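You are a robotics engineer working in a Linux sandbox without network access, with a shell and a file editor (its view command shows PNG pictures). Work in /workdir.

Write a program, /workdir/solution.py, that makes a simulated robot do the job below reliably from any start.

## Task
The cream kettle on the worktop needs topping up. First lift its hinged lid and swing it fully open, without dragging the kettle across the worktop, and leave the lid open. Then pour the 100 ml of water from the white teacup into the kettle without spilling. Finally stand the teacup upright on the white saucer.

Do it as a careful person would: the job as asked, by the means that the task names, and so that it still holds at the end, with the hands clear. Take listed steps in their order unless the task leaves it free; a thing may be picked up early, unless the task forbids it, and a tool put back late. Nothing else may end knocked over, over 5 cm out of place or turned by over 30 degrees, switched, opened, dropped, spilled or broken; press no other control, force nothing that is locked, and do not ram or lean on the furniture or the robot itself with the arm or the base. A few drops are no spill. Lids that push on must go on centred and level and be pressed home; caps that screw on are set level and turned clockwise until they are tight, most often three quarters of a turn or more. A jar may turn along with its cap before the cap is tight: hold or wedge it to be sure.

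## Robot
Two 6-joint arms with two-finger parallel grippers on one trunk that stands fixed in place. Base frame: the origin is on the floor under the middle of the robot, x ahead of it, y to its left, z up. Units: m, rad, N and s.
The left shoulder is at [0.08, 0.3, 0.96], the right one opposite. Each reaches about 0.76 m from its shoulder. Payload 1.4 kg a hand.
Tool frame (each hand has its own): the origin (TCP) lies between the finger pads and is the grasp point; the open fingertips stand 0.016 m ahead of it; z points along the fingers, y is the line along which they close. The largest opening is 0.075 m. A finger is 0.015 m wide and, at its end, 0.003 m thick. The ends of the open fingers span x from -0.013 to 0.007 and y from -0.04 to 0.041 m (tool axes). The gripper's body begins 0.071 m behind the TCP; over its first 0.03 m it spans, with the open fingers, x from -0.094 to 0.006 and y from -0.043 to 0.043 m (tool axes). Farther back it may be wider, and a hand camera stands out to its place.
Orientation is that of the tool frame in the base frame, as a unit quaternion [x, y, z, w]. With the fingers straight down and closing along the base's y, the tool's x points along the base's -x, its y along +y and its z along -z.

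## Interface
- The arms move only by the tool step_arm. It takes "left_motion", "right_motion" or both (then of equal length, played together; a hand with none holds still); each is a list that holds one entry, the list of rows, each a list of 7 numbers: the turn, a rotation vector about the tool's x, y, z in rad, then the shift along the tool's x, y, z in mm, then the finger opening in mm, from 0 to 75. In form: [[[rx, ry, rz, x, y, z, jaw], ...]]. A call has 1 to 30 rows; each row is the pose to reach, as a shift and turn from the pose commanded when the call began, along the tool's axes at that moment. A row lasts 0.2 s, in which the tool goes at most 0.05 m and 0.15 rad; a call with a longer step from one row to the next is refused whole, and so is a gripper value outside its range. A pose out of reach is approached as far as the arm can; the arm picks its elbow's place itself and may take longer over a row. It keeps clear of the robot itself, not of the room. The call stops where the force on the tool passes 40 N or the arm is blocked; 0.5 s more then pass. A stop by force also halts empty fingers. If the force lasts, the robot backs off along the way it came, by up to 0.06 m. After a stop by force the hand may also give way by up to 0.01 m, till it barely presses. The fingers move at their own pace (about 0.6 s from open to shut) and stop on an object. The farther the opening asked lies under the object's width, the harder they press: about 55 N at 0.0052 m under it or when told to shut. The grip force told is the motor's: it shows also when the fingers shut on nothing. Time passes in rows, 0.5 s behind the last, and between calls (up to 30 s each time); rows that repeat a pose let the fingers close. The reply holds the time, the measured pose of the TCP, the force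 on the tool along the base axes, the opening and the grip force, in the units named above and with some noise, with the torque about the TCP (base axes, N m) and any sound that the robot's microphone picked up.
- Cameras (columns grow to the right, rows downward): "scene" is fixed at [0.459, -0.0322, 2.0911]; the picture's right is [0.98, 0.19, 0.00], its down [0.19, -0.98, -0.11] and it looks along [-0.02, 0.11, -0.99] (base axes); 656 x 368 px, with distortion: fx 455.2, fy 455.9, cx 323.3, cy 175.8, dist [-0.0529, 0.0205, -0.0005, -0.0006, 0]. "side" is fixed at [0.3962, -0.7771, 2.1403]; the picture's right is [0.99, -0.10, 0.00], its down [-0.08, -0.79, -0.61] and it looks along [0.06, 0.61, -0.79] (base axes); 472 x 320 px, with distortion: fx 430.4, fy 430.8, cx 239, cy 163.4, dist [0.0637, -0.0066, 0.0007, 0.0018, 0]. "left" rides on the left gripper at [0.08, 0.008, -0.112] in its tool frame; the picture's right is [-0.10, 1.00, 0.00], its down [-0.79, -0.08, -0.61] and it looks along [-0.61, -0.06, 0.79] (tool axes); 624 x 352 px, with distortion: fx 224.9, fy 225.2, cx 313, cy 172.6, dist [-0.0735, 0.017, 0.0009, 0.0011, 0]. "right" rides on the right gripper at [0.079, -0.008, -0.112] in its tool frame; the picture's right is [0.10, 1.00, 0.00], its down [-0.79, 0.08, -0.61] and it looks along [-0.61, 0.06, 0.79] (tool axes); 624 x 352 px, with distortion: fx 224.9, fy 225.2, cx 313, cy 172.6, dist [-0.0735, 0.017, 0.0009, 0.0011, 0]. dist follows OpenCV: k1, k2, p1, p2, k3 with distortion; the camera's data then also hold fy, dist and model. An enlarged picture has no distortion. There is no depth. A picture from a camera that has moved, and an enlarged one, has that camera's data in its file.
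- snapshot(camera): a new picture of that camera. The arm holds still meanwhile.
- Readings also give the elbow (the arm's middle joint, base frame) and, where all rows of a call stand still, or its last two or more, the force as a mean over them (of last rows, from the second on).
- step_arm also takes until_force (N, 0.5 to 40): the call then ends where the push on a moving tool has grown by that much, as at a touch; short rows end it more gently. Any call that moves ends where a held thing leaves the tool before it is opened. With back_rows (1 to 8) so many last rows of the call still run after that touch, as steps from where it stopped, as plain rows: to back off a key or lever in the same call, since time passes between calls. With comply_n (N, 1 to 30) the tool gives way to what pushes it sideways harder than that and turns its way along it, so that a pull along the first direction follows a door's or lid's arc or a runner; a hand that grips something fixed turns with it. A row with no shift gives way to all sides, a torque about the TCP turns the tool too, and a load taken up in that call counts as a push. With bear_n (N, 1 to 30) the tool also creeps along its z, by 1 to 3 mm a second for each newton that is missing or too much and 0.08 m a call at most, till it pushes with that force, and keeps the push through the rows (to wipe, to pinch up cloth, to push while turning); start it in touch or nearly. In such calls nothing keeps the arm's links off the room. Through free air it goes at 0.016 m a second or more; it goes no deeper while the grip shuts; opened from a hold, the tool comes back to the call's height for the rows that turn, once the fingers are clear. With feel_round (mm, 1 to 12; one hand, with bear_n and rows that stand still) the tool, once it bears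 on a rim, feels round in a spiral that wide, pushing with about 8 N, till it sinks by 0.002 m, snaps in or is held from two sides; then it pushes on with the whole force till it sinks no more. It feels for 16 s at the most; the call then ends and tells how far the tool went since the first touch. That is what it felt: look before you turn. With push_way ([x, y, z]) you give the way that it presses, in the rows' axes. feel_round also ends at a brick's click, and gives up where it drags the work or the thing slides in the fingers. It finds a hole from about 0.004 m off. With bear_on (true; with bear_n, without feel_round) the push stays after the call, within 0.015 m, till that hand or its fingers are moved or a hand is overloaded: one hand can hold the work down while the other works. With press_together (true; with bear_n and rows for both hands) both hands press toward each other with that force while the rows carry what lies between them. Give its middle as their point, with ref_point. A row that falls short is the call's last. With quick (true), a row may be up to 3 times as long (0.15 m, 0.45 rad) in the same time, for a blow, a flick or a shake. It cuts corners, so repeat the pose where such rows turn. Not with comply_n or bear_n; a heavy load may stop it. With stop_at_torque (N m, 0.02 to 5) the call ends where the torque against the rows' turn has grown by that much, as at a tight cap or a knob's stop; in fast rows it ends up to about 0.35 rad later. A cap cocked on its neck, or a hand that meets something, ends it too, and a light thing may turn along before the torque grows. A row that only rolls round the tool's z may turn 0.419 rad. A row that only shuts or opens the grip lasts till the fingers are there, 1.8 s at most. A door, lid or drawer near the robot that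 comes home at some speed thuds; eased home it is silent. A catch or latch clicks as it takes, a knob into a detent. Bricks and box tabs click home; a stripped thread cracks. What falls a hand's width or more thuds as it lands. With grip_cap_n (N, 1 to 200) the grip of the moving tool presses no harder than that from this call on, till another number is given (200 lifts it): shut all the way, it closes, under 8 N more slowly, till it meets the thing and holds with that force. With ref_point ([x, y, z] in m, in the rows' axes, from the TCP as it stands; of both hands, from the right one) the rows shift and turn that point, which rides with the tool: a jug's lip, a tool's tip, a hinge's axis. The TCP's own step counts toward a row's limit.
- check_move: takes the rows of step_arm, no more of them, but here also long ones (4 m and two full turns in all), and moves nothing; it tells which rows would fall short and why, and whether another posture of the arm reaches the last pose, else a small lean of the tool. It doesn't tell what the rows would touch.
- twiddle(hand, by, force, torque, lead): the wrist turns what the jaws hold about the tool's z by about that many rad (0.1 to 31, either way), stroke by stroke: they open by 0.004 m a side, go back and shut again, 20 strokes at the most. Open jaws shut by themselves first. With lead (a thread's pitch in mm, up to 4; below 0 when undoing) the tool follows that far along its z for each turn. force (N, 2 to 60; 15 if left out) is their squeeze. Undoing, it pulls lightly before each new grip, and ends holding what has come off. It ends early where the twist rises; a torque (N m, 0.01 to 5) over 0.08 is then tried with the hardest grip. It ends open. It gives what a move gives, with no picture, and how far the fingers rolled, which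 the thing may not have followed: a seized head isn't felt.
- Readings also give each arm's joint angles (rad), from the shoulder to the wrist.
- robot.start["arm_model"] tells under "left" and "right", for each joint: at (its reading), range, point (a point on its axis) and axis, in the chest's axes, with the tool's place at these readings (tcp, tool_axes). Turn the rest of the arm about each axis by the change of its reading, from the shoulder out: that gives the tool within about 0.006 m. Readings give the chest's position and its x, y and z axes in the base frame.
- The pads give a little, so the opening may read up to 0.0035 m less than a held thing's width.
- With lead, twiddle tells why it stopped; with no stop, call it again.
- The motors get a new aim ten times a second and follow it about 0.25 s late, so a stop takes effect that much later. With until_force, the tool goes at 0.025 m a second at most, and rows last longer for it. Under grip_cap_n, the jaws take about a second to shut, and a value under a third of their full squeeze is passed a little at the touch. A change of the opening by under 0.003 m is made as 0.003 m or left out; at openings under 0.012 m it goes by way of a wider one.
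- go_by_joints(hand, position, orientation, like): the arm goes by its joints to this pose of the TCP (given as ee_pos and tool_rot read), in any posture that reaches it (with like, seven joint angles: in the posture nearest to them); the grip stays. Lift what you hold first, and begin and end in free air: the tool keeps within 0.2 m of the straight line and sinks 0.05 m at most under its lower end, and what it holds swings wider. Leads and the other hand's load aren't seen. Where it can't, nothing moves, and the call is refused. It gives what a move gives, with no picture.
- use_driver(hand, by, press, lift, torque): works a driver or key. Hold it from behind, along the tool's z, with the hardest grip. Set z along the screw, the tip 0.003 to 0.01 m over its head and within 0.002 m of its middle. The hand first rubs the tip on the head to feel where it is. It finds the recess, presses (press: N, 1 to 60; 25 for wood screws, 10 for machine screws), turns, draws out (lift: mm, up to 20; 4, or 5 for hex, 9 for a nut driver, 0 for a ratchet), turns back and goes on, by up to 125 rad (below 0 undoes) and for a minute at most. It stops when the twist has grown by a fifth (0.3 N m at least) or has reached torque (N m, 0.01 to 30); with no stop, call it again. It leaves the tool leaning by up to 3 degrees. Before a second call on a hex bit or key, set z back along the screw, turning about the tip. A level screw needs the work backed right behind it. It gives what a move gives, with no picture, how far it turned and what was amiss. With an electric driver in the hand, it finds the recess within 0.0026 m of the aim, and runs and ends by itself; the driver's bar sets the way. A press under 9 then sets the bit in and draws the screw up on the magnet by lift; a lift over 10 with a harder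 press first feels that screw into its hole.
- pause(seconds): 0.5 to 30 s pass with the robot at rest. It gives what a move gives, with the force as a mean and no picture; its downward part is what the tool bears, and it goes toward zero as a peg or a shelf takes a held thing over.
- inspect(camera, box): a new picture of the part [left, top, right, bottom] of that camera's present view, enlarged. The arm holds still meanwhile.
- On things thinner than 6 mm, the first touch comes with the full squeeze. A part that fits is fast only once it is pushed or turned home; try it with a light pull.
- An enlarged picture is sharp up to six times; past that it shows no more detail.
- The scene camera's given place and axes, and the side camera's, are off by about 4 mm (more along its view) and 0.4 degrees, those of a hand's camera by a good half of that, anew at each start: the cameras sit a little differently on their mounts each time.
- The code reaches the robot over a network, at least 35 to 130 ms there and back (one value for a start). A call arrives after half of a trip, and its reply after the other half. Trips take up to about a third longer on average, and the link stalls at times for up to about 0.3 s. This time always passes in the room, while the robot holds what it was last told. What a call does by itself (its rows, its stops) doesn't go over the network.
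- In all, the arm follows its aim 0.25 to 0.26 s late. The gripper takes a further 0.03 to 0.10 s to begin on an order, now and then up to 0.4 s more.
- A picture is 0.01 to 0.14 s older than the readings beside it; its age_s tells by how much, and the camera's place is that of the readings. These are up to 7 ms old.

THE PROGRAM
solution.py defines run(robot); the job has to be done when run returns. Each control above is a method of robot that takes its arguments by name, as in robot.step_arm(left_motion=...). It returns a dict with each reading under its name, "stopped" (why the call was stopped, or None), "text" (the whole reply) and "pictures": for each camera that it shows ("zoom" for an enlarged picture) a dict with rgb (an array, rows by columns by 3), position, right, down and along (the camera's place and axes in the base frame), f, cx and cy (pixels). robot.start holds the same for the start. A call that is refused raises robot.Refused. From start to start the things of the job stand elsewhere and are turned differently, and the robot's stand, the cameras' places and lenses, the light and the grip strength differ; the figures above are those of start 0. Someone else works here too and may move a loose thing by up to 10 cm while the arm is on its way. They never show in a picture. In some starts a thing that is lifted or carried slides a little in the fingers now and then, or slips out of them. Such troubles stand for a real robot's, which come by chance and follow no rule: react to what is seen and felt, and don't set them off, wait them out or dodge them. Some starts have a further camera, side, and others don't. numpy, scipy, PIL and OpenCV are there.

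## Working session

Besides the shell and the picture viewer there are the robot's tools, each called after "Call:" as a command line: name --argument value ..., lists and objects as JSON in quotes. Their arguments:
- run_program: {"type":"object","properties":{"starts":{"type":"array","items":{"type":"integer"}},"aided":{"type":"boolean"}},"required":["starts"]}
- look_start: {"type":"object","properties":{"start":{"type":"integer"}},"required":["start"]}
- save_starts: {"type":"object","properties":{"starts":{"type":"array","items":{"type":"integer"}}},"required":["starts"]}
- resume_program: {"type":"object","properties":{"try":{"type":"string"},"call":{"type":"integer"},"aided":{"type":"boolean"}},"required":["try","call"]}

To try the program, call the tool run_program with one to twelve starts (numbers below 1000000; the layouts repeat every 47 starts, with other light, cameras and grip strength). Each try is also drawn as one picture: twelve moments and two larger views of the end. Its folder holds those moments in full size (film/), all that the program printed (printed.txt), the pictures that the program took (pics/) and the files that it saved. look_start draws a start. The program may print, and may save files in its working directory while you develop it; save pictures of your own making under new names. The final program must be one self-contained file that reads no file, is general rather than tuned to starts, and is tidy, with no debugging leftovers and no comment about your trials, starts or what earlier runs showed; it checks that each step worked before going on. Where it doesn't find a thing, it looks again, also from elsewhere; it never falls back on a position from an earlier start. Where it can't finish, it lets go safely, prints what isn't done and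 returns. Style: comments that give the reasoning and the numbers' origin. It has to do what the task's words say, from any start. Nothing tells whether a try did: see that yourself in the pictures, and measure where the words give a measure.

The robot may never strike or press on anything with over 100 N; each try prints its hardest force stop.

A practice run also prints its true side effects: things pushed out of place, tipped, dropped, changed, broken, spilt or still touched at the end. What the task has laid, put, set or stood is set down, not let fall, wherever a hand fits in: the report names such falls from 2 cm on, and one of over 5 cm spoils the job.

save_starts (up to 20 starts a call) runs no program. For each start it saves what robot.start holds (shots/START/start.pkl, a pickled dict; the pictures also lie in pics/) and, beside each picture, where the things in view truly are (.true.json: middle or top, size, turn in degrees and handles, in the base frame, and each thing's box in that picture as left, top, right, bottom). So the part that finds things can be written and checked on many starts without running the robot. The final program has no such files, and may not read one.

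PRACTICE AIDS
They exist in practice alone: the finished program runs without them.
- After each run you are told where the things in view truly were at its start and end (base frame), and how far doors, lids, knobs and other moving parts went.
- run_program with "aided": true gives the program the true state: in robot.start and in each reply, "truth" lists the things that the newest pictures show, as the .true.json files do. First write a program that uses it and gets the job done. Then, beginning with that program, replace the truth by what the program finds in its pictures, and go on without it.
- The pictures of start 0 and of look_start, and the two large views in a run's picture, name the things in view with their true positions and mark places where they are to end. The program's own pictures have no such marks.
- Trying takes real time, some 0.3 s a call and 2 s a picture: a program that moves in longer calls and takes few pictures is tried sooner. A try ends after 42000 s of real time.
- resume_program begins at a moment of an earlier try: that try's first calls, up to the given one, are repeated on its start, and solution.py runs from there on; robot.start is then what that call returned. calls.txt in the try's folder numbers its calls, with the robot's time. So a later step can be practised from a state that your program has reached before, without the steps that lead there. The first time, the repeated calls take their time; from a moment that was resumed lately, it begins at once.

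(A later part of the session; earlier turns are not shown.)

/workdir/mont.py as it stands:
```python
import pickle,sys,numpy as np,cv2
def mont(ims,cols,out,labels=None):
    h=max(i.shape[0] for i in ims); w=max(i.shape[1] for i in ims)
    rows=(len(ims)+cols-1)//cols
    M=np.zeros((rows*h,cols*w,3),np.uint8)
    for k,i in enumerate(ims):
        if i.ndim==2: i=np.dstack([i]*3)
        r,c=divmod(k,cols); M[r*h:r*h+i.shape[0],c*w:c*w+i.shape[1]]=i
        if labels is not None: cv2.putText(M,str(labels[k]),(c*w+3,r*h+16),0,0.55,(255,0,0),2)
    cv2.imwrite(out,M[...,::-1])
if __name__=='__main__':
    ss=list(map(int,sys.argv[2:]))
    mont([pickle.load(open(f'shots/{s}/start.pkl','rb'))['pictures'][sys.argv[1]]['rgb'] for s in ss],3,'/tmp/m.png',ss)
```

```bash
cd /workdir && cat src/c_room.py src/d_l_lid_plans.py
```

```text
# ---------------------------------------------------------------------------- clearances

def hand_balls(jaw):
    """The hand as balls (x, y, z, radius) in its tool frame; the fingers' balls come first."""
    fingers = []
    for z, back, thick in ((0.0145, -0.008, 0.003), (0.005, -0.019, 0.006), (-0.008, -0.032, 0.010),
                           (-0.026, -0.05, 0.015), (-0.043, -0.075, 0.021), (-0.055, -0.094, 0.025)):
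        r = thick / 2
        for x in np.linspace(back + r, 0.006 - r, 3 if z > -0.03 else 4):
            fingers += [(x, s * (jaw / 2 + r), z, r) for s in (1, -1)]
    rail = [(x, y, -0.074, 0.014) for x in (-0.082, -0.044, -0.006) for y in (-0.032, 0.0, 0.032)]
    motors = [(-0.044, 0, z, 0.033) for z in (-0.1, -0.135, -0.166)] + [(-0.08, 0, -0.097, 0.018)]
    camera = [(0.087, 0, -0.12, 0.019)] + [(x, 0, -0.12, 0.009) for x in (0.0, 0.02, 0.04, 0.06)]
    return np.array(fingers + rail + motors + camera)


def cup_balls():
    """The cup as balls (x, y, z, radius) in its own frame."""
    wall = turned([(r - 0.003, np.clip(z, 0.003, CUP_TOP - 0.003)) for r, z in CUP_PROFILE[::2] + CUP_PROFILE[-1:]], 14)
    return np.r_[np.c_[wall, np.full(len(wall), 0.003)], np.c_[CUP_HANDLE, np.full(len(CUP_HANDLE), 0.006)]]


CUP_BALLS = cup_balls()


def arm_balls(joints, axis):
    """Centres and radii of balls that cover the links, from what forward() gives."""
    mix = np.array([[0.5, 0.5, 0, 0], [0, 1, 0, 0], [0, 0.75, 0.25, 0], [0, 0.5, 0.5, 0], [0, 0.25, 0.75, 0],
                    [0, 0, 1, 0], [0, 0, 0, 1]])
    centres = mix @ joints
    centres[..., -1, :] += 0.05 * axis      # the last wrist motor stands out along its axis
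    return centres, np.array([0.045, 0.06, 0.06, 0.052, 0.045, 0.046, 0.04])


def to_bars(points, corners):
    """Distance from points to a chain of straight bars."""
    distance = np.inf
    for a, b in zip(corners, corners[1:]):
        share = np.clip((points - a) @ (b - a) / ((b - a) @ (b - a)), 0, 1)
        distance = np.minimum(distance, np.linalg.norm(points - a - share[..., None] * (b - a), axis=-1))
    return distance


def to_corner(a, b):
    """Distance to the region where both a and b are negative."""
    return np.hypot(np.maximum(a, 0), np.maximum(b, 0)) + np.minimum(np.maximum(a, b), 0)


def to_kettle(p):
    r, z = np.hypot(p[..., 0], p[..., 1]), p[..., 2]
    wall = np.interp(z, [0.03, KETTLE_TOP], [KETTLE_FOOT_R, KETTLE_TOP_R])
    spout = to_corner(to_bars(p, np.array([[-0.045, 0, 0.16], [-0.066, 0, 0.197]])) - 0.018, z - SPOUT_TIP[2])
    return np.minimum.reduce([to_corner(r - wall, z - KETTLE_TOP), spout,
                              to_bars(p, KETTLE_HANDLE[[0, 1, 3, 4, 6, 7]]) - KETTLE_HANDLE_R - 0.002,
                              to_bars(p, np.array([SWITCH * [0.6, 0.6, 1], SWITCH])) - 0.025])


def to_lid(p):
    r = np.hypot(p[..., 0], p[..., 1])
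    top = np.interp(r, *np.array(LID_PROFILE[:0:-1]).T)
    return to_corner(np.maximum(r - LID_R, LID_FRONT - p[..., 0]), np.maximum(p[..., 2] - top, LID_UNDERSIDE - p[..., 2]))


def to_knob(p):
    p = p - KNOB
    return to_corner(np.hypot(p[..., 0], p[..., 1]) - KNOB_R, np.abs(p[..., 2] + 0.005) - KNOB_HALF - 0.005)


def to_cup(p):
    wall = np.interp(p[..., 2], *np.array(CUP_PROFILE).T[::-1])
    return to_corner(np.hypot(p[..., 0], p[..., 1]) - wall, np.maximum(p[..., 2] - CUP_TOP, -p[..., 2]))


def to_cup_handle(p):
    return to_bars(p, CUP_HANDLE[[0, 1, 2, 3, 5]]) - CUP_HANDLE_HALF_WIDTH


def to_saucer(p):
    return to_corner(np.hypot(p[..., 0], p[..., 1]) - SAUCER_R, p[..., 2] - SAUCER_TOP)


def to_hand(p, jaw):
    """The same shape as hand_balls(), with the gap between the fingers counted as solid."""
    x, y, z = p[..., 0], np.abs(p[..., 1]), p[..., 2]
    side = np.maximum(np.maximum(x - 0.007, -0.096 - x), (1.237 * (z - 0.0145) - 0.008 - x) / 1.59)
    fingers = to_corner(np.maximum(side, np.maximum(z - 0.017, -0.088 - z)),
                        y - jaw / 2 - np.clip(0.003 + 0.317 * (0.0145 - z), 0.003, 0.026))
    rail = to_corner(np.abs(x + 0.044) - 0.052, to_corner(y - 0.046, np.abs(z + 0.074) - 0.014))
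    return np.minimum.reduce([fingers, rail, to_bars(p, np.array([[-0.044, 0, -0.1], [-0.044, 0, -0.166]])) - 0.035,
                              to_bars(p, np.array([[0, 0, -0.12], [0.087, 0, -0.12]])) - 0.019])


def other(hand):
    return "left" if hand == "right" else "right"


class Room:
    """What one arm has to keep clear of: the fittings, the things where they stand, the other arm."""

    # The fittings were measured in the fixed cameras' pictures, from the worktop's front edge:
    # the wall cupboard's handles begin 0.25 m behind it at a height of 1.45 m, bottles stand from
    # 0.46 m behind it, the kettle's base (23 mm high) from 0.19 m behind it on the right, and the
    # coffee machine from 0.23 m behind it and well right of the saucer.

    def __init__(self, sight, hand, edge, other_joints, other_jaw=JAW_OPEN, lid=None):
        self.sight, self.hand, self.edge = sight, hand, edge
        tool, self.other_links, axis = sight.arm(other(hand), other_joints)
        self.into_other, self.other_jaw = inverse(tool), other_jaw
        self.other_motor = self.other_links[-1] + 0.05 * axis
        self.poses = {thing: sight.pose(thing) for thing in sight.base if thing != "cup" or not sight.holder}
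        self.lid = sight.lid if lid is None else lid

    def distance(self, points, skip=(), lid=None):
        """Distance from points (..., n, 3) to the nearest obstacle not named in skip."""
        x, y, z = np.moveaxis(points, -1, 0)
        found = [to_corner(self.edge + 0.24 - x, 1.445 - z), self.edge + 0.46 - x,
                 np.hypot(x, y) - 0.07, to_bars(points, self.other_links) - 0.055,
                 np.linalg.norm(points - self.other_motor, axis=-1) - 0.04,
                 to_hand(carry(self.into_other, points), self.other_jaw)]
        if "worktop" not in skip:
            found.append(to_corner(self.edge - 0.015 - x, z - WORKTOP))
        if "base" not in skip:
            found.append(to_corner(np.maximum(self.edge + 0.18 - x, y + 0.12), z - WORKTOP - 0.025))
        local = {thing: carry(inverse(pose), points) for thing, pose in self.poses.items()}
        if "kettle" in local:
            on_lid = carry(inverse(lid_swing(self.lid if lid is None else lid)), local["kettle"])
            found += [measure(p) for name, measure, p in (("kettle", to_kettle, local["kettle"]), ("lid", to_lid, on_lid),
                                                          ("knob", to_knob, on_lid)) if name not in skip]
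        if "cup" in local:
            found += [measure(local["cup"]) for name, measure in (("cup", to_cup), ("cup handle", to_cup_handle))
                      if name not in skip]
        if "saucer" in local:
            found.append(to_corner(self.edge + 0.22 - x, np.maximum(y - self.poses["saucer"][1, 3] + 0.19, z - 1.2)))
            if "saucer" not in skip:
                found.append(to_saucer(local["saucer"]))
        return np.minimum.reduce(found)

    def clearance(self, q, jaw, touching=(), cup=None, resting=(), lid=None):
        """Least clearance of the arm at joint readings q (..., 6). The fingers may be at the things
        named in touching. cup is a held cup's pose in the tool frame; it may be at those in resting."""
        tool, joints, axis = self.sight.arm(self.hand, q)
        balls = hand_balls(jaw)
        fingers = np.abs(balls[:, 1]) >= jaw / 2 + balls[:, 3] - 1e-9
        fingers &= balls[:, 2] > -0.05
        centres, radii = arm_balls(joints, axis)
        groups = [(carry(tool, balls[fingers, :3]), balls[fingers, 3], touching),
                  (np.concatenate([carry(tool, balls[~fingers, :3]), centres], -2), np.r_[balls[~fingers, 3], radii], ())]
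        if cup is not None:
            groups.append((carry(tool @ cup, CUP_BALLS[:, :3]), CUP_BALLS[:, 3], resting))
        least = np.minimum.reduce([(self.distance(p, skip, lid) - r).min(-1) for p, r, skip in groups])
        # The camera on its stalk can reach the arm's own links when the wrist is folded.
        lens = carry(tool, np.array([[0.087, 0, -0.12]]))
        return np.minimum(least, (np.linalg.norm(centres[..., :6, :] - lens, axis=-1) - radii[:6]).min(-1) - 0.01)


def between(a, b, count):
    """Poses on the straight way from a to b."""
    share = np.linspace(0, 1, count)[:, None]
    turn = to_vector(b[:3, :3] @ a[:3, :3].T)
    return frame(from_vector(share * turn) @ a[:3, :3], a[:3, 3] + share * (b[:3, 3] - a[:3, 3]))


def gap(a, b):
    """Distance and angle between poses."""
    cosine = ((a[..., :3, :3] * b[..., :3, :3]).sum((-1, -2)) - 1) / 2
    return np.linalg.norm(a[..., :3, 3] - b[..., :3, 3], axis=-1), np.arccos(np.clip(cosine, -1, 1))


def rate(room, poses, jaw, **how):
    """Joint readings for tool poses (..., 4, 4), the room to the arm's limits and the clearance."""
    q, space = room.sight.readings_for(room.hand, poses)
    clear = np.full(space.shape, -1.0)
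    within = space > 0
    if within.any():
        clear[within] = room.clearance(q[within], jaw, **how)
    return q, space, clear


TRAVEL_GAP = 0.03       # sought on the way: about twice the worst error of tracking and calibration
JOINT_ROOM = 0.04       # kept to the joints' ends, for corrections
JOINT_WEIGHTS = np.array([0.5, 0.5, 0.4, 0.22, 0.2, 0.12])     # m that the hand moves for 1 rad, roughly


def find_route(ends, stations, line, judge):
    """The cheapest joint path between two ends, through a roadmap of stations whose legs are tried
    only when needed. line gives count steps from one station to another; judge gives their joint
    readings, room to the limits and clearance."""
    _, end_space, end_clear = judge(ends)

    def tolls(nodes):
        q, space, clear = judge(nodes)
        toll = 1 + 30 * np.maximum(1 - clear / TRAVEL_GAP, 0) ** 2 + 30 * np.maximum(0.2 - space, 0)
        allowed = (clear > min(0.01, end_clear.min() - 0.003)) & (space >= min(JOINT_ROOM, end_space.min() - 0.02))
        return q, np.where(allowed, toll, np.inf)

    def leg(a, b, length):
        path, toll = tolls(line(a, b, int(length / 0.012) + 3))
        steps = np.linalg.norm(np.diff(path, axis=0) * JOINT_WEIGHTS, axis=1)
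        return path, steps.sum() * toll.mean() + 1e-6 if steps.max() < 0.06 else np.inf

    length = np.linalg.norm(np.diff(judge(ends)[0], axis=0) * JOINT_WEIGHTS)
    path, price = leg(*ends, length)
    if price < 1.3 * length + 0.02:
        return path
    nodes = np.concatenate([ends, stations[np.isfinite(tolls(stations)[1])][:600]])
    q, toll = tolls(nodes)
    lengths = cdist(q * JOINT_WEIGHTS, q * JOINT_WEIGHTS)
    prices = lengths * np.minimum(toll[:, None], toll) + 0.01
    linked = lengths.argsort(1).argsort(1) < np.where(np.arange(len(q)) < 2, 50, 14)[:, None]
    linked[0, 1] = True
    legs, found = {}, None
    for _ in range(250):
        total, before = dijkstra(np.where(linked | linked.T, prices, np.inf), indices=1, return_predecessors=True)
        if not np.isfinite(total[0]):
            break
        chain = [0]
        while chain[-1] != 1:
            chain.append(before[chain[-1]])
        untried = [pair for pair in zip(chain, chain[1:]) if pair not in legs]
        for a, b in untried:
            path, prices[a, b] = leg(nodes[a], nodes[b], lengths[a, b])
            legs[a, b], legs[b, a], prices[b, a] = path, path[::-1], prices[a, b]
        if not untried:
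            found = np.concatenate([legs[pair] for pair in zip(chain, chain[1:])])
            if linked[np.ix_(chain, chain)].all():
                break
            linked[np.ix_(chain, chain)] = True     # look for short cuts
    return found


def scatter(count):
    """Shares of the way and scales for random stations, which lie closer at the ends, where it is tight."""
    random = np.random.default_rng(1)
    share = np.clip(random.uniform(-0.35, 1.35, (count, 1)), 0, 1)
    scale = np.where((share == 0) | (share == 1), random.uniform(0.2, 1.0, (count, 1)), 1.0)
    return share, scale * random.normal(0, 1, (count, 6))


def free_route(room, start, goal, jaw):
    """Joint path of an empty hand."""
    def judge(q):
        space = np.minimum(q - JOINT_LOW, JOINT_HIGH - q).min(-1)
        return q, np.minimum(space, q[:, 2] - FOREARM_BEND - LEAST_ELBOW), room.clearance(q, jaw)

    share, noise = scatter(1200)
    stations = start + share * (goal - start) + noise * [0.25, 0.35, 0.3, 0.3, 0.25, 0.25]
    return find_route(np.array([start, goal]), stations, np.linspace, judge)


def cup_route(room, held, start, goal):
    """Joint path that carries the cup between two poses and tilts it no more than they do."""
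    def judge(cups):
        return rate(room, cups @ inverse(held), PINCH, cup=held)

    # The stations' headings follow the joints, since the shorter way round may be past the wrist's end.
    share, noise = scatter(2400)
    q = judge(np.array([start, goal]))[0]
    swept = forward(room.hand, q[0] + share * (q[1] - q[0]))[0] @ held
    yaws = np.arctan2(swept[:, 1, 0] - swept[:, 0, 1], swept[:, 0, 0] + swept[:, 1, 1]) + 0.35 * noise[:, 3]
    ups = unit(Z + np.maximum(1 - 2 * share, 0) * (start[:3, 2] - Z) + np.maximum(2 * share - 1, 0) * (goal[:3, 2] - Z))
    places = start[:3, 3] + share * (goal[:3, 3] - start[:3, 3]) + noise[:, :3] * [0.09, 0.09, 0.06]
    stations = frame(from_vector(np.cross(Z, ups)) @ rot(Z, yaws), places)
    return find_route(np.array([start, goal]), stations, between, judge)


# ---------------------------------------------------------------------------- choosing how to open the lid
# The lid has a catch that takes more than the kettle weighs, so one hand holds the kettle down while
# the other frees the lid. From there it swings easily, in a grip chosen anew, and it stays up only at
# its stop. Where the knob leaves the arm's reach on the way, the other hand pushes on from underneath.

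PARK = {hand: solve(hand, frame(aim(0.9 * SIDE[hand], 0.8, 0), [0.25, 0.55 * SIDE[hand], 1.12]))[0] for hand in SIDE}
KNOB_JAW, HANDLE_JAW = 0.045, 0.046         # 11 mm to spare on each side
KNOB_IN_HAND = np.array([-0.002, 0.0, 0.005])   # well on the pads, with the fingertips 2 mm or more over the lid
FINGERTIP = np.array([0.003, 0.0, 0.014])
SPOUT_TOP = np.array([-0.065, 0.0, 0.1955])     # where FINGERTIP is when it bears on the middle of the spout
SWING = np.r_[deg([9, 17, 23, 30, 40, 50, 60, 71]), LID_OPEN]
STAND_OFF = 0.055


def ease(space, clear, least=0.004):
    """Worth of a pose, up to 2: more than 0.4 rad and 18 mm to spare are of no further use."""
    worth = np.minimum(space, 0.4) / 0.4 + np.minimum(clear, 0.018) / 0.018
    return np.where((space > JOINT_ROOM) & (clear > least), worth, -np.inf)


def backed(poses, distance):
    return poses @ shift([0, 0, -distance])


def raised(poses, height):
    return shift(height * Z) @ poses


def on_knob(grip, angle):
    """Tool pose in the kettle's frame. A grip is an azimuth, the fingers' tilt to the shut lid, and
    the rate at which that tilt changes as the lid swings, the knob pivoting between the pads."""
    azimuth, tilt, pivot = np.moveaxis(np.asarray(grip), -1, 0)
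    return lid_swing(angle) @ frame(aim(azimuth, tilt + pivot * angle, 0.0), KNOB) @ shift(-KNOB_IN_HAND)


def knob_ease(room, grips, angle):
    """Worth of having the hand in these grips with the lid at this angle."""
    poses, balls = on_knob(grips, angle), hand_balls(2 * KNOB_R)
    worth = ease(*rate(room, room.poses["kettle"] @ poses, KNOB_JAW, touching=("knob", "lid"), lid=angle)[1:])
    over_lid = (to_lid(carry(inverse(lid_swing(angle)) @ poses, balls[:, :3])) - balls[:, 3]).min(-1)
    return np.where(over_lid > 0.001, worth, -np.inf)


def knob_grips(room, pivots):
    """All grips with these pivots that the hand can come to, and their worth so far."""
    grips = np.stack(grid(deg(np.arange(0, 360, 7.5)), deg([52, 62, 72, 80, 87]), pivots), -1)
    worth = ease(*rate(room, room.poses["kettle"] @ backed(on_knob(grips, 0.0), STAND_OFF), KNOB_JAW, lid=0.0)[1:])
    grips, worth = grips[np.isfinite(worth)], worth[np.isfinite(worth)]
    return grips, np.minimum(worth, knob_ease(room, grips, 0.0))


def steepness(grips):
    """The price of steep fingers, which hold less of the knob's rim."""
    return 0.6 * np.maximum(deg(72) - grips[:, 1], 0)


# How to hold the kettle down: its name, the opening on the way, the point of contact in the tool
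# frame, and in the kettle's frame the force for each newton of pull on the knob and a point on its
# line. That line meets the foot well ahead of its middle, so that the kettle stands flat before the
# catch gives and after. At the handle this takes a torque, which the pads pass on.
Hold = namedtuple("Hold", "name jaw point force through")
ON_SPOUT = Hold("spout", 0.0, FINGERTIP, np.array([0.19, 0.0, -1.1]), SPOUT_TOP)
ON_HANDLE = Hold("handle", HANDLE_JAW, -0.003 * X, -0.85 * Z, -0.05 * X)


def holding_poses():
    """For each hold, tool poses in the kettle's frame, the poses from which they are reached, their worth."""
    azimuth, tilt, roll = grid(deg(np.arange(0, 360, 7.5)), deg([45, 55, 65, 75, 83]), deg([0, -35, 35, -70, 70]))
    spout = frame(aim(azimuth, tilt, roll), SPOUT_TOP) @ shift(-ON_SPOUT.point)
    yield ON_SPOUT, spout, raised(backed(spout, 0.02), 0.025), 1.0 - 0.2 * np.abs(roll)
    # The pads lie flat on the handle's upper bar, as near to the kettle as they can.
    azimuth, tilt, side, x = grid(deg(np.arange(90, 271, 7.5)), deg([35, 45, 55, 65, 75]), [1, -1], [0.088, 0.096, 0.104])
    fingers = aim(azimuth, tilt, 0.0)[..., 2]
    closing = side[:, None] * unit(np.cross(X, fingers))
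    bar = np.c_[x, 0 * x, np.interp(x, *KETTLE_HANDLE[:3, ::2].T)]
    handle = frame(np.stack([np.cross(closing, fingers), closing, fingers], -1), bar) @ shift(-ON_HANDLE.point)
    yield ON_HANDLE, handle, backed(handle, STAND_OFF), 25 * (0.088 - x)


def plan_unlatching(sight, edge):
    """The best pair: the hand and grip for the knob, the other hand's hold, its pose and where that begins."""
    kettle, best, plan = sight.pose("kettle"), -np.inf, None
    for hand in SIDE:
        room, holds = Room(sight, other(hand), edge, PARK[hand]), []
        for hold, poses, starts, worth in holding_poses():
            worth = worth + np.minimum(ease(*rate(room, kettle @ starts, hold.jaw, lid=0.0)[1:]),
                                       ease(*rate(room, kettle @ poses, hold.jaw, lid=deg(6),
                                                  touching=("kettle",) * (hold is ON_SPOUT))[1:]))
            keep = np.argsort(-worth)[:min(np.isfinite(worth).sum(), 150)]
            holds += [(hold, poses[keep], starts[keep], worth[keep])] * (len(keep) > 0)
        room = Room(sight, hand, edge, PARK[other(hand)])
        grips, worth = knob_grips(room, [0.0])
        # Only fingers that come along the hinge can twist the knob, which helps before the catch gives
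        # and keeps the lid from flying up after.
        worth = np.minimum(worth, knob_ease(room, grips, deg(9))) - steepness(grips) - 2.5 * np.cos(grips[:, 0]) ** 2
        for i in np.argsort(-worth):
            if worth[i] + 3.0 <= best:
                break
            poses = on_knob(grips[i], 0.0)
            stops = sight.readings_for(hand, kettle @ np.array([backed(poses, STAND_OFF), poses, on_knob(grips[i], deg(12))]))[0]
            for hold, poses, starts, alone in holds:
                both = np.min([ease(*rate(Room(sight, other(hand), edge, q, KNOB_JAW), kettle @ poses, hold.jaw, lid=0.0,
                                          touching=("kettle",))[1:]) for q in stops], 0) + alone + worth[i] - 2.0
                if both.max() > best:
                    best, k = both.max(), both.argmax()
                    plan = (hand, grips[i], hold, poses[k], starts[k])
    return plan


def under_lid(push, angle):
    """Poses in the kettle's frame at which shut fingers just bear the lid from below. A push is the
    tool's azimuth, tilt and roll, and how far from the hinge and to the side it ends on the lid."""
    azimuth, tilt, roll, last, side = np.moveaxis(np.asarray(push), -1, 0)
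    radius = 0.085 + (last - 0.085) * np.clip(angle / LID_OPEN, 0, 1)
    lid, balls = lid_swing(angle), hand_balls(0.0)
    spot = lid @ shift(np.stack([HINGE[0] - radius, side, LID_UNDERSIDE + 0 * side], -1))
    poses = frame(aim(azimuth, tilt, roll), spot[..., :3, 3]) @ shift(-FINGERTIP)
    p = carry(inverse(lid) @ poses, balls[:, :3])
    beneath = np.maximum(np.hypot(p[..., 0], p[..., 1]) - LID_R, LID_FRONT - p[..., 0]) < balls[:, 3]
    depth = np.where(beneath, p[..., 2] + balls[:, 3] - LID_UNDERSIDE, 0.0).max(-1)
    return shift(-depth[..., None] * lid[:3, 2]) @ poses


def plan_push(room, start):
    """The best push that takes the lid over at the angle start, with its worth."""
    kettle = room.poses["kettle"]
    pushes = np.stack(grid(deg(np.arange(-82.5, 83, 7.5)), deg([65, 80, 92, 104]), deg([0, -45, 45, -80, 80]),
                           [0.08, 0.055, 0.035], [0.0, -0.025, 0.025]), -1)
    alone = Room(room.sight, room.hand, room.edge, PARK[other(room.hand)])
    stages = [(alone, angle, 0.0) for angle in np.linspace(LID_OPEN + deg(4), start, 4)]
    worth = np.full(len(pushes), np.inf)
    for where, angle, back in stages + [(room, start - deg(3), 0.0), (room, start - deg(3), STAND_OFF)]:
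        pushes, worth = pushes[worth > -np.inf], worth[worth > -np.inf]
        poses = under_lid(pushes, angle)
        here = ease(*rate(where, kettle @ backed(poses, back), 0.0, touching=("lid", "knob"), lid=angle)[1:])
        # The fingertip, and not an edge farther back, should do the pushing.
        tips = carry(inverse(lid_swing(angle)) @ poses, FINGERTIP[None])[:, 0]
        worth = np.minimum(worth, here - 20 * np.maximum(LID_UNDERSIDE - tips[:, 2] - 0.006, 0))
        if not np.isfinite(worth).any():
            return -np.inf, None
    worth += 6 * (pushes[:, 3] - 0.08) - 4 * np.abs(pushes[:, 4])
    return worth.max(), pushes[worth.argmax()]


def plan_swing(sight, edge):
    """The best hand and grip to swing the freed lid, how far they get, and the push for the rest."""
    kettle, options = sight.pose("kettle"), []
    for hand in SIDE:
        room = Room(sight, hand, edge, PARK[other(hand)])
        grips, worth = knob_grips(room, np.r_[np.arange(-1.2, 0.1, 0.15), 0.15, 0.35, 0.6])
        for angle in SWING:
            grips, worth = grips[np.isfinite(worth)], worth[np.isfinite(worth)]
            worth = np.minimum(worth, knob_ease(room, grips, angle))
            # Going all the way is worth most; a pivoting grip is less sure.
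            total = worth + (2.5 if angle == LID_OPEN else 2.5 * min(angle, 0.7)) - steepness(grips)
            total -= 0.35 * np.abs(grips[:, 2]) * angle
            for azimuth in np.unique(grips[np.isfinite(total), 0]) if angle > deg(15) else ():
                i = np.argmax(np.where(grips[:, 0] == azimuth, total, -np.inf))
                options.append((total[i], hand, grips[i], angle))

    best, plan = -np.inf, None
    for worth, hand, grip, reach in sorted(options, key=lambda option: -option[0])[:30]:
        if worth <= best:
            break
        push = None
        if reach < LID_OPEN:
            q = sight.readings_for(hand, kettle @ on_knob(grip, reach))[0]
            value, push = plan_push(Room(sight, other(hand), edge, q, KNOB_JAW), reach)
            worth += (value - 2.0) / 2
        if worth > best:
            best, plan = worth, (hand, grip, reach, push)
    return plan
```

```bash
cd /workdir && cat src/d_m_cup_plans.py; cat show.py tr.sh mk.sh; ls; ls dev
```

```text
# ---------------------------------------------------------------------------- choosing how to handle the cup
# The cup is wider than the hand opens. It pours well only when held by its handle, which may point
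# anywhere, so it is first turned or moved by the rim, one finger inside and one outside, where that
# is needed. "held" is always the cup's pose in the tool frame.

RIM_JAW, CUP_HANDLE_JAW = 0.03, 0.036       # 12 mm or more to spare on each side
RIM_DEPTH = 0.021       # of the fingertip under the rim; the water stands about 26 mm under it
WALL_SLOPE = np.arctan2(CUP_R - CUP_PROFILE[-2][0], CUP_TOP - CUP_PROFILE[-2][1])
LIFT = 0.045            # straight up and down at each end of a carry
TURNS = deg(np.arange(0, 360, 15))
EXTRA_MOVE = 2.0        # the price of setting the cup down on the way, in the units of ease()
POUR_TILTS = deg([16, 30, 45, 60, 76, 93])      # the wall slopes down to the lip from 86 degrees on
DRY_TILT = deg(20)      # 100 ml reach the lip at about 34 degrees
MOUTH = np.array([-0.004, 0.0, KETTLE_TOP])     # the middle of what the open lid leaves free

# The tool's pose in the cup's frame and the pose it comes from, the opening on the way, the least
# and most that the shut jaws should read, the steps of TURNS round the cup at which it may be used.
Grip = namedtuple("Grip", "tool start jaw width places price")


def rim_grip(side, tilt):
    height = CUP_TOP - RIM_DEPTH + 0.016 * np.cos(tilt) + 0.006 * np.sin(tilt)
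    tool = frame(rot(Y, WALL_SLOPE) @ aim(side * np.pi / 2, tilt, 0.0), [CUP_R - 0.003, 0.0, height])
    balls = hand_balls(RIM_JAW)
    spare = (to_cup_handle(carry(frame(rot(Z, TURNS)) @ tool, balls[:, :3])) - balls[:, 3]).min(-1)
    return Grip(tool, raised(tool, LIFT), RIM_JAW, (0.001, 0.012), np.flatnonzero(spare > 0.012), 0.3)


def handle_grip(tilt, price):
    """The handle lies between the pads, and the fingers end 3 mm from the wall."""
    tool = frame(aim(np.pi, tilt, 0.0), [0.0635, 0.0, 0.047])
    return Grip(tool, backed(tool, STAND_OFF), CUP_HANDLE_JAW, (0.007, 0.015), np.array([0]), price)


# Flatter fingers reach farther over the kettle. Beyond 59 degrees the hand's camera would meet the
# worktop, so the flattest grip works only where it hangs over the front edge.
POURING_GRIPS = [handle_grip(deg(48), 0.0), handle_grip(deg(59), 0.0), handle_grip(deg(75), 0.3)]
CUP_GRIPS = POURING_GRIPS + [rim_grip(side, deg(tilt)) for side in (1, -1) for tilt in (26, 40, 52)]


def standing_cost(room, cups, tool, grip):
    """Cost of the hand's being at the pose tool on cups that stand at these poses, of coming there and
    of lifting them."""
    worth = np.full(cups.shape[:-2], 2.0)
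    for pose in (tool, raised(tool, LIFT), tool @ inverse(grip.tool) @ grip.start):
        alive = np.isfinite(worth)
        worth[alive] = np.minimum(worth[alive], ease(*rate(room, cups[alive] @ pose, grip.jaw)[1:]))
    return 2.0 - worth


class CupPlan:
    """The cheapest chains of picks and set-downs, by value iteration over places and headings.
    The first place is where the cup stands or was taken from, the second the saucer."""

    def __init__(self, sight, edge, cup, pour_costs=None):
        self.rooms = {hand: Room(sight, hand, edge, PARK[other(hand)]) for hand in SIDE}
        for room in self.rooms.values():
            room.poses.pop("cup", None)
        # Free places lie well on the worktop, in front of what stands at its back and short of the sink.
        feet = block(edge + np.array([0.065, 0.1, 0.14, 0.18, 0.22]), np.arange(-0.3, 0.31, 0.05), (WORKTOP,))
        feet = np.r_[[cup[:3, 3], well(sight)], feet]
        stands = frame(rot(Z, np.arctan2(cup[1, 0], cup[0, 0]) + TURNS), feet[:, None])
        spare = room.distance(carry(stands, CUP_BALLS[:, :3]), ("worktop",)) - CUP_BALLS[:, 3]
        crowding = np.where(spare.min(-1) > 0.022, 12 * np.maximum(0.045 - spare.min(-1), 0), np.inf)
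        crowding[1] = 0.0
        keep = np.isfinite(crowding).any(1) | (np.arange(len(feet)) == 0)
        self.stands, self.crowding = stands[keep], crowding[keep]
        self.ways = [(hand, kind, standing_cost(self.rooms[hand], self.stands, grip.tool, grip))
                     for hand in SIDE for kind, grip in enumerate(CUP_GRIPS)]
        self.cost = np.full(self.crowding.shape, np.inf)
        self.cost[1] = 0.0
        onward = self.iterate({}, self.crowding)
        if pour_costs:
            # The full cup stays off the saucer; a pour also pays for the way on from it to the saucer.
            self.cost[:] = self.crowding[1] = np.inf
            self.iterate({key: cost + onward[key + (0,)] for key, cost in pour_costs.items()}, self.crowding)

    def iterate(self, endings, crowding):
        """Fills cost, the price of the rest of the job from each stand, and picks, the ways to begin."""
        onward = {}
        for _ in range(3):
            self.picks = []
            for hand, kind, at in self.ways:
                for place in CUP_GRIPS[kind].places:
                    here, ending = np.roll(at, -place, 1), endings.get((hand, kind), np.inf)
                    rest = onward[hand, kind, place] = min(ending, EXTRA_MOVE + (here + crowding + self.cost).min())
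                    total = here + CUP_GRIPS[kind].price + rest
                    self.cost = np.minimum(self.cost, total)
                    self.picks += [(total[0, 0], hand, kind, place, rest == ending)] * bool(total[0, 0] < np.inf)
        self.picks.sort()
        return onward

    def set_downs(self, hand, grip, held, now):
        """Where to stand the held cup, best first; of two equal places the nearer one."""
        total = standing_cost(self.rooms[hand], self.stands, inverse(held), grip) + self.crowding + self.cost
        distance, angle = gap(self.stands, now)
        total += 2.0 * distance + 0.1 * angle
        order = np.argsort(total, axis=None)[:np.isfinite(total).sum()]
        return self.stands.reshape(-1, 4, 4)[order]


def well(sight):
    return sight.pose("saucer")[:3, 3] + WELL_FLOOR * Z


def pouring(kettle, way):
    """The cup's pose while it pours. A way is: its tilt, the lip's angle round the cup, the stream's
    direction, the shift (x, y) of where the stream lands, and the cup's height over the kettle."""
    way = np.asarray(way)
    tilt, lip, azimuth = way[..., 0], way[..., 1], way[..., 2]
    radii, heights = np.array(CUP_PROFILE).T
    hang = ((CUP_TOP - heights) * np.cos(tilt)[..., None] - (CUP_R - radii) * np.sin(tilt)[..., None]).max(-1)
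    # The first drops run back along the cup's wall, so the lip is set a little beyond the middle.
    place = carry(kettle, MOUTH[None])[0] + 0.004 * heading(azimuth) + way[..., 3:] + hang[..., None] * Z
    return (frame(rot(Z, azimuth) @ rot(Y, tilt) @ rot(Z, -lip), place)
            @ shift(-CUP_R * heading(lip) - CUP_TOP * Z))


def pour_stage(room, held, tilt, lip, azimuth):
    """For each lip and direction, the best way at this tilt, its joint readings and its cost."""
    kettle = room.poses["kettle"]
    inward = unit((ARM_FOOT * [1, SIDE[room.hand], 1] - kettle[:3, 3]) * [1, 1, 0])
    off_lid = -kettle[:3, 0]
    shifts = [(0, 0), (0.012, 0), (0, 0.012), (0.022, 0), (0.015, 0.015), (0, 0.022), (0.032, 0), (0.022, 0.022)]
    wet = tilt > DRY_TILT
    shifts += [(0.05, 0), (0.07, 0), (0.045, 0.03)] * (not wet)
    shifts = [a * inward + b * off_lid + c * Z for a, b in shifts for c in (0.016, 0.028, 0.045)]
    shifts = [s for s in shifts if not wet or np.hypot(*s[:2]) < 0.0335]
    price = [(np.hypot(*s[:2]) / (0.028 if wet else 0.09)) ** 2 + 12 * (s[2] - 0.016) for s in shifts]
    ways, joints, cost = np.zeros((len(lip), 6)), np.zeros((len(lip), 6)), np.full(len(lip), np.inf)
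    for k in np.argsort(price):
        i = np.flatnonzero(cost > price[k] + 0.15)
        tried = np.c_[np.full(len(i), tilt), lip[i], azimuth[i], np.tile(shifts[k], (len(i), 1))]
        q, space, clear = rate(room, pouring(kettle, tried) @ inverse(held), PINCH, cup=held)
        total = price[k] + 2.0 - ease(space, clear, 0.008)
        better = total < cost[i]
        ways[i[better]], joints[i[better]], cost[i[better]] = tried[better], q[better], total[better]
    return ways[cost < np.inf], joints[cost < np.inf], cost[cost < np.inf]


def plan_pour(room, held):
    """The cost and the ways, one for each of POUR_TILTS, of the best pour with the cup held like this."""
    fingers = inverse(held)[:2, 3]
    lips = deg(np.arange(45, 316, 15))      # the water keeps off the handle and the fingers
    lips = lips[np.cos(lips - np.arctan2(fingers[1], fingers[0])) < np.cos(deg(44))]
    lip, azimuth = grid(lips, deg(np.arange(0, 360, 10)))
    paths = None
    for tilt in POUR_TILTS:
        ways, joints, cost = pour_stage(room, held, tilt, lip, azimuth)
        if paths is not None and len(ways):
            turn = (ways[:, None, 1:3] - paths[:, -1, 1:3] + np.pi) % (2 * np.pi) - np.pi
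            steps = np.abs(joints[:, None] - last_joints).max(-1)
            # A lip that wanders swirls the water, and a stream that swings is harder to aim.
            totals = last_cost + 1.5 * (turn ** 2).sum(-1) + 0.8 * steps ** 2 + np.where(steps > 0.9, np.inf, 0)
            source, rows = totals.argmin(1), np.arange(len(ways))
            ways[:, 1:3] = paths[source, -1, 1:3] + turn[rows, source]
            paths, cost = np.concatenate([paths[source], ways[:, None]], 1), cost + totals[rows, source]
        elif len(ways):
            paths = ways[:, None]
        if not np.isfinite(cost).any():
            return np.inf, None
        last_joints, last_cost = joints, cost
    return cost.min(), paths[cost.argmin()]
"""show.py RUN i j k ... [-raw|-nofit] [-s2] [-t=kettle] : pictures of the log with the outline as fitted from the logged state."""
import sys,pickle,cv2,numpy as np
import core as S
from mont import mont
def load(run): return pickle.load(open(f'runs/{run}/log.pkl','rb'))
def restore(e):
    s=S.Sight(); m,c,b,h,sa=e['state']; s.mean,s.cov,s.base,s.holder,s.seen_at=m.copy(),c.copy(),dict(b),h,dict(sa)
    d=dict(e['pic']); d['rgb']=cv2.imdecode(d['rgb'],1)
    return s,S.Picture(e['cam'],d,e['joints'],e['jaws']),d['rgb']
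def draw(s,P,rgb,things=None,fit=True,scale=1):
    things=things or list(s.base)
    im=cv2.resize(rgb,None,fx=scale,fy=scale,interpolation=cv2.INTER_CUBIC)
    x=s.mean
    if fit: x,_,sup=s.fit(P,things); print({k:(round(float(a),2),int(b)) for k,(a,b) in sup.items() if b},'lid %.1f'%np.degrees(x[s.slot['lid']][0]))
    fr=s.frames(P.joints,x); cam=s.camera(P,x)
    o=S.Outline(P,cam,fr,[p for t in things for p in s.parts(t)],s.robot_parts(P))
    if len(o.local):
        uv=P.pixels(cam,o.points(fr))[0]
        ok=np.max([P.edge(uv+k*o.normal,o.normal,o.tone,.8) for k in(-1,0,1)],0)>1.5
        for u,g in zip(uv,ok): cv2.circle(im,tuple(np.round((u+.5)*scale-.5).astype(int).tolist()),1,(0,200,0) if g else (255,0,0),-1)
        if '-crop' in sys.argv:
            a=np.maximum((uv.min(0)-15)*scale,0).astype(int); b=((uv.max(0)+15)*scale).astype(int); im=im[a[1]:b[1],a[0]:b[0]]
    return im
if __name__=='__main__':
    ims=[];tags=[]; opt={a[1]:a[2:].lstrip('=') for a in sys.argv if a.startswith('-')}
    for a in sys.argv[1:]:
        if a.startswith('-'): continue
        if '_' in a: L=load(a); continue
        s,P,rgb=restore(L[int(a)]); tags.append(a)
        ims.append(rgb if '-raw' in sys.argv else draw(s,P,rgb,opt['t'].split(',') if 't' in opt else None,fit='-nofit' not in sys.argv,scale=int(opt.get('s',1))))
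    mont(ims,int(opt.get('w',2 if len(ims)<=6 else 3)),'/tmp/m.png',tags)
#!/bin/sh
# usage: tr.sh run_dir [from] [to]
grep -v 'joints allow' runs/$1/trace.txt | sed -e 's/np\.float64//g; s/np\.int64//g; s/array//g; s/np\.True_/T/g; s/np\.False_/F/g' | awk -v a=${2:-0} -v b=${3:-99999} '$1>=a && $1<=b' | cut -c1-190
cat src/[a-y]_*.py > core.py; cp core.py solution.py; for f in "$@"; do cat dev/$f.py >> solution.py; done; python -m py_compile solution.py && python -c "import core"
__pycache__
all.sh
cal.py
core.py
dev
ed.py
errm.py
lib.py
mk.sh
mont.py
ov.py
pics
resume.py
runs
shape.py
shots
show.py
solution.py
src
start0
t_cup.py
t_dry.py
t_edge.py
t_edge2.py
t_handle.py
t_held.py
t_lid.py
t_lid0.py
t_pour.py
t_search.py
t_tmp.py
t_tmp2.py
tab.py
tr.sh
trace.txt
tri.py
ex.py
exlib.py
old
spy.py
state.py
trace.py
```

```bash
cd /workdir && ./tr.sh 046_start2 | cut -c1-200 | head -80
```

```text
  0  survey
  2   find kettle
  4    fit 1 scene kettle 0.79/1068 lid 0.74/408 LID -0.0 [0.409, -0.146, 1.109]
  5    fit 2 side kettle 0.86/884 lid 0.84/248 LID -0.0 [0.409, -0.146, 1.109]
  5    = [ 0.464 -0.156  0.91 ] 169
  6   find saucer
  8    fit 5 scene saucer 1.00/600
  9    fit 6 side saucer 1.00/600
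  9    = [ 0.476 -0.362  0.91 ] -0
  9   find cup
 11    fit 8 scene cup 0.77/704 handle 0.60/120 CUP err [-3.  2.  0.] tilt 0/0
 12    fit 9 side cup 0.67/708 handle 0.50/224 CUP err [-3.  2.  0.] tilt 0/0
 12    marks 8 scene now 38 best 38 at 0 other 1
 12    marks 9 side now 61 best 61 at 0 other -0
 12    = [0.535 0.121 0.91 ] -32
 14   fit 10 left kettle 0.86/588 saucer 0.57/92 cup 0.41/204 lid 0.84/180 handle 0.29/28 LID -0.0 [0.409, -0.146, 1.109] CUP err [-2.  2. -0.] tilt 0/0
 16   fit 11 left kettle 0.86/428 saucer 0.68/76 cup 0.51/172 lid 0.91/92 handle 0.00/4 LID -0.0 [0.409, -0.146, 1.109] CUP err [-2.  2. -0.] tilt 0/0
 19   fit 12 right kettle 0.86/500 saucer 0.98/212 cup 0.67/168 lid 0.88/204 handle 0.47/60 LID -0.0 [0.409, -0.146, 1.109] CUP err [-2.  2. -0.] tilt 0/0
 21   fit 13 right kettle 0.93/676 saucer 0.96/276 cup 0.75/32 lid 0.86/176 handle 0.00/0 LID -0.0 [0.409, -0.146, 1.109] CUP err [-2.  2. -0.] tilt 0/0
 22  open_lid
 22   lid_is_open
 22    find kettle
 23     fit 14 scene kettle 0.78/1064 lid 0.73/404 LID -0.0 [0.409, -0.146, 1.109]
 24     fit 15 side kettle 0.85/888 lid 0.71/252 LID -0.0 [0.409, -0.146, 1.109]
 24     = [ 0.465 -0.155  0.91 ] 169
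 26    fit 16 scene kettle 0.77/1064 lid 0.75/400 LID -0.0 [0.409, -0.146, 1.109]
 26    fit 17 side kettle 0.80/900 lid 0.61/256 LID -0.0 [0.409, -0.146, 1.109]
 26    fit 16 scene kettle 0.63/800 lid 0.04/180 LID -0.0 [0.409, -0.146, 1.109]
 26    fit 17 side kettle 0.66/836 lid 0.00/216 LID -0.0 [0.409, -0.146, 1.109]
 26    = False
 26   unlatch
 26    plan ('left', ([98., 87.,  0.]), 'spout', ([-0.235, -0.875, -0.423]))
 26    hold_kettle right
 26     reach right kettle
 29      fit 18 right kettle 0.00/0 saucer 0.00/0 cup 0.00/0 lid 0.00/0 handle 0.00/0 LID -0.0 [0.409, -0.146, 1.109] CUP err [-2.  1. -0.] tilt 0/0
 29      fit 18 right kettle 0.00/0 lid 0.00/0 LID -0.0 [0.409, -0.146, 1.109]
 31      fit 19 right kettle 0.76/152 saucer 0.57/28 cup 0.00/0 lid 0.76/132 handle 0.00/0 LID -0.0 [0.409, -0.146, 1.109] CUP err [-2.  2. -0.] tilt 0/0
 33      fit 20 right kettle 0.95/340 saucer 0.00/0 cup 0.00/0 lid 0.96/276 handle 0.00/0 LID -0.0 [0.409, -0.146, 1.109] CUP err [-3.  2. -0.] tilt 0/0
 36      fit 21 right kettle 0.88/380 saucer 0.00/0 cup 0.00/0 lid 0.88/308 handle 0.00/0 LID -0.0 [0.409, -0.146, 1.109] CUP err [-3.  2. -0.] tilt 0/0
 39      fit 22 right kettle 0.75/400 saucer 0.00/0 cup 0.00/0 lid 0.70/332 handle 0.00/0 LID -0.0 [0.409, -0.146, 1.109] CUP err [-3.  2. -0.] tilt 0/0
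 41      = [ 0.7 -0.5  1.1]
 42     lean right [-0. -0. -4.] [ 1.  -0.3 -3.5]
 42     = (([-0.065, -0.   ,  0.197]), 0.0)
 42    reach left kettle
 45     fit 23 left kettle 0.38/360 saucer 0.00/0 cup 0.00/0 lid 0.41/184 handle 0.00/0 LID -0.0 [0.409, -0.146, 1.109] CUP err [-3.  2. -0.] tilt 0/0
 45     fit 23 left kettle 0.39/356 lid 0.42/180 LID -0.0 [0.409, -0.146, 1.109]
 47     fit 24 left kettle 0.60/408 saucer 0.00/0 cup 0.00/0 lid 0.29/112 handle 0.00/0 LID -0.0 [0.409, -0.146, 1.109] CUP err [-3.  1. -0.] tilt 0/0
 49     fit 25 left kettle 0.33/316 saucer 0.00/0 cup 0.00/0 lid 0.00/124 handle 0.00/0 LID -0.0 [0.409, -0.146, 1.109] CUP err [-3.  1. -0.] tilt 0/0
 49     fit 25 left kettle 0.31/308 lid 0.00/124 LID -0.0 [0.409, -0.146, 1.109]
 49     RAISED Setback("the kettle isn't where it was")
 49    RAISED Setback("the kettle isn't where it was")
 49   RAISED Setback("the kettle isn't where it was")
 49  clear_hands
 50   lean right [0. 0. 4.] [-0.6  0.3  2.3]
 53  open_lid
 53   lid_is_open
 53    find kettle
 54     fit 26 scene kettle 0.76/1080 lid 0.74/408 LID -0.0 [0.409, -0.146, 1.109]
 55     fit 27 side kettle 0.85/896 lid 0.70/252 LID -0.0 [0.409, -0.146, 1.109]
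 55     = [ 0.465 -0.155  0.91 ] 169
 57    fit 28 scene kettle 0.79/1064 lid 0.76/404 LID -0.0 [0.409, -0.146, 1.109]
 57    fit 29 side kettle 0.83/900 lid 0.67/252 LID -0.0 [0.409, -0.146, 1.109]
 57    fit 28 scene kettle 0.63/804 lid 0.00/176 LID -0.0 [0.409, -0.146, 1.109]
 57    fit 29 side kettle 0.68/828 lid 0.00/208 LID -0.0 [0.409, -0.146, 1.109]
 57    = False
 57   unlatch
 57    plan ('left', ([98., 87.,  0.]), 'spout', ([-0.235, -0.875, -0.423]))
 57    hold_kettle right
 57     reach right kettle
 59      fit 30 right kettle 0.27/44 saucer 1.00/36 cup 0.00/0 lid 0.11/36 handle 0.00/0 LID -0.0 [0.409, -0.146, 1.109] CUP err [-3.  1. -0.] tilt 0/0
 59      fit 30 right kettle 0.00/0 lid 0.00/0 LID -0.0 [0.409, -0.146, 1.109]
 61      fit 31 right kettle 0.87/180 saucer 0.90/40 cup 0.00/0 lid 0.90/156 handle 0.00/0 LID -0.0 [0.409, -0.146, 1.109] CUP err [-3.  1. -0.] tilt 0/0
 63      fit 32 right kettle 0.89/332 saucer 0.00/0 cup 0.00/0 lid 0.88/272 handle 0.00/0 LID -0.0 [0.409, -0.146, 1.109] CUP err [-3.  1. -0.] tilt 0/0
 67      fit 33 right kettle 0.91/380 saucer 0.00/0 cup 0.00/0 lid 0.90/316 handle 0.00/0 LID -0.0 [0.409, -0.146, 1.109] CUP err [-3.  1. -0.] tilt 0/0
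 69      fit 34 right kettle 0.77/408 saucer 0.00/0 cup 0.00/0 lid 0.73/336 handle 0.00/0 LID -0.0 [0.409, -0.146, 1.109] CUP err [-3.  1. -0.] tilt 0/0
 70      = [ 1.  -0.  -0.7]
 71     lean right [-0. -0. -4.] [-0.  -1.1 -0.3]
 71     = (([-0.064,  0.001,  0.198]), 0.0)
 71    reach left kettle
 73     fit 35 left kettle 0.24/268 saucer 0.00/0 cup 0.00/0 lid 0.24/164 handle 0.00/0 LID -0.0 [0.409, -0.146, 1.109] CUP err [-3.  1. -0.] tilt 0/0
```

```bash
cd /workdir && python show.py 046_start2 23 24 25 35 -nofit -s2 -w2
```

```text
(no output)
```

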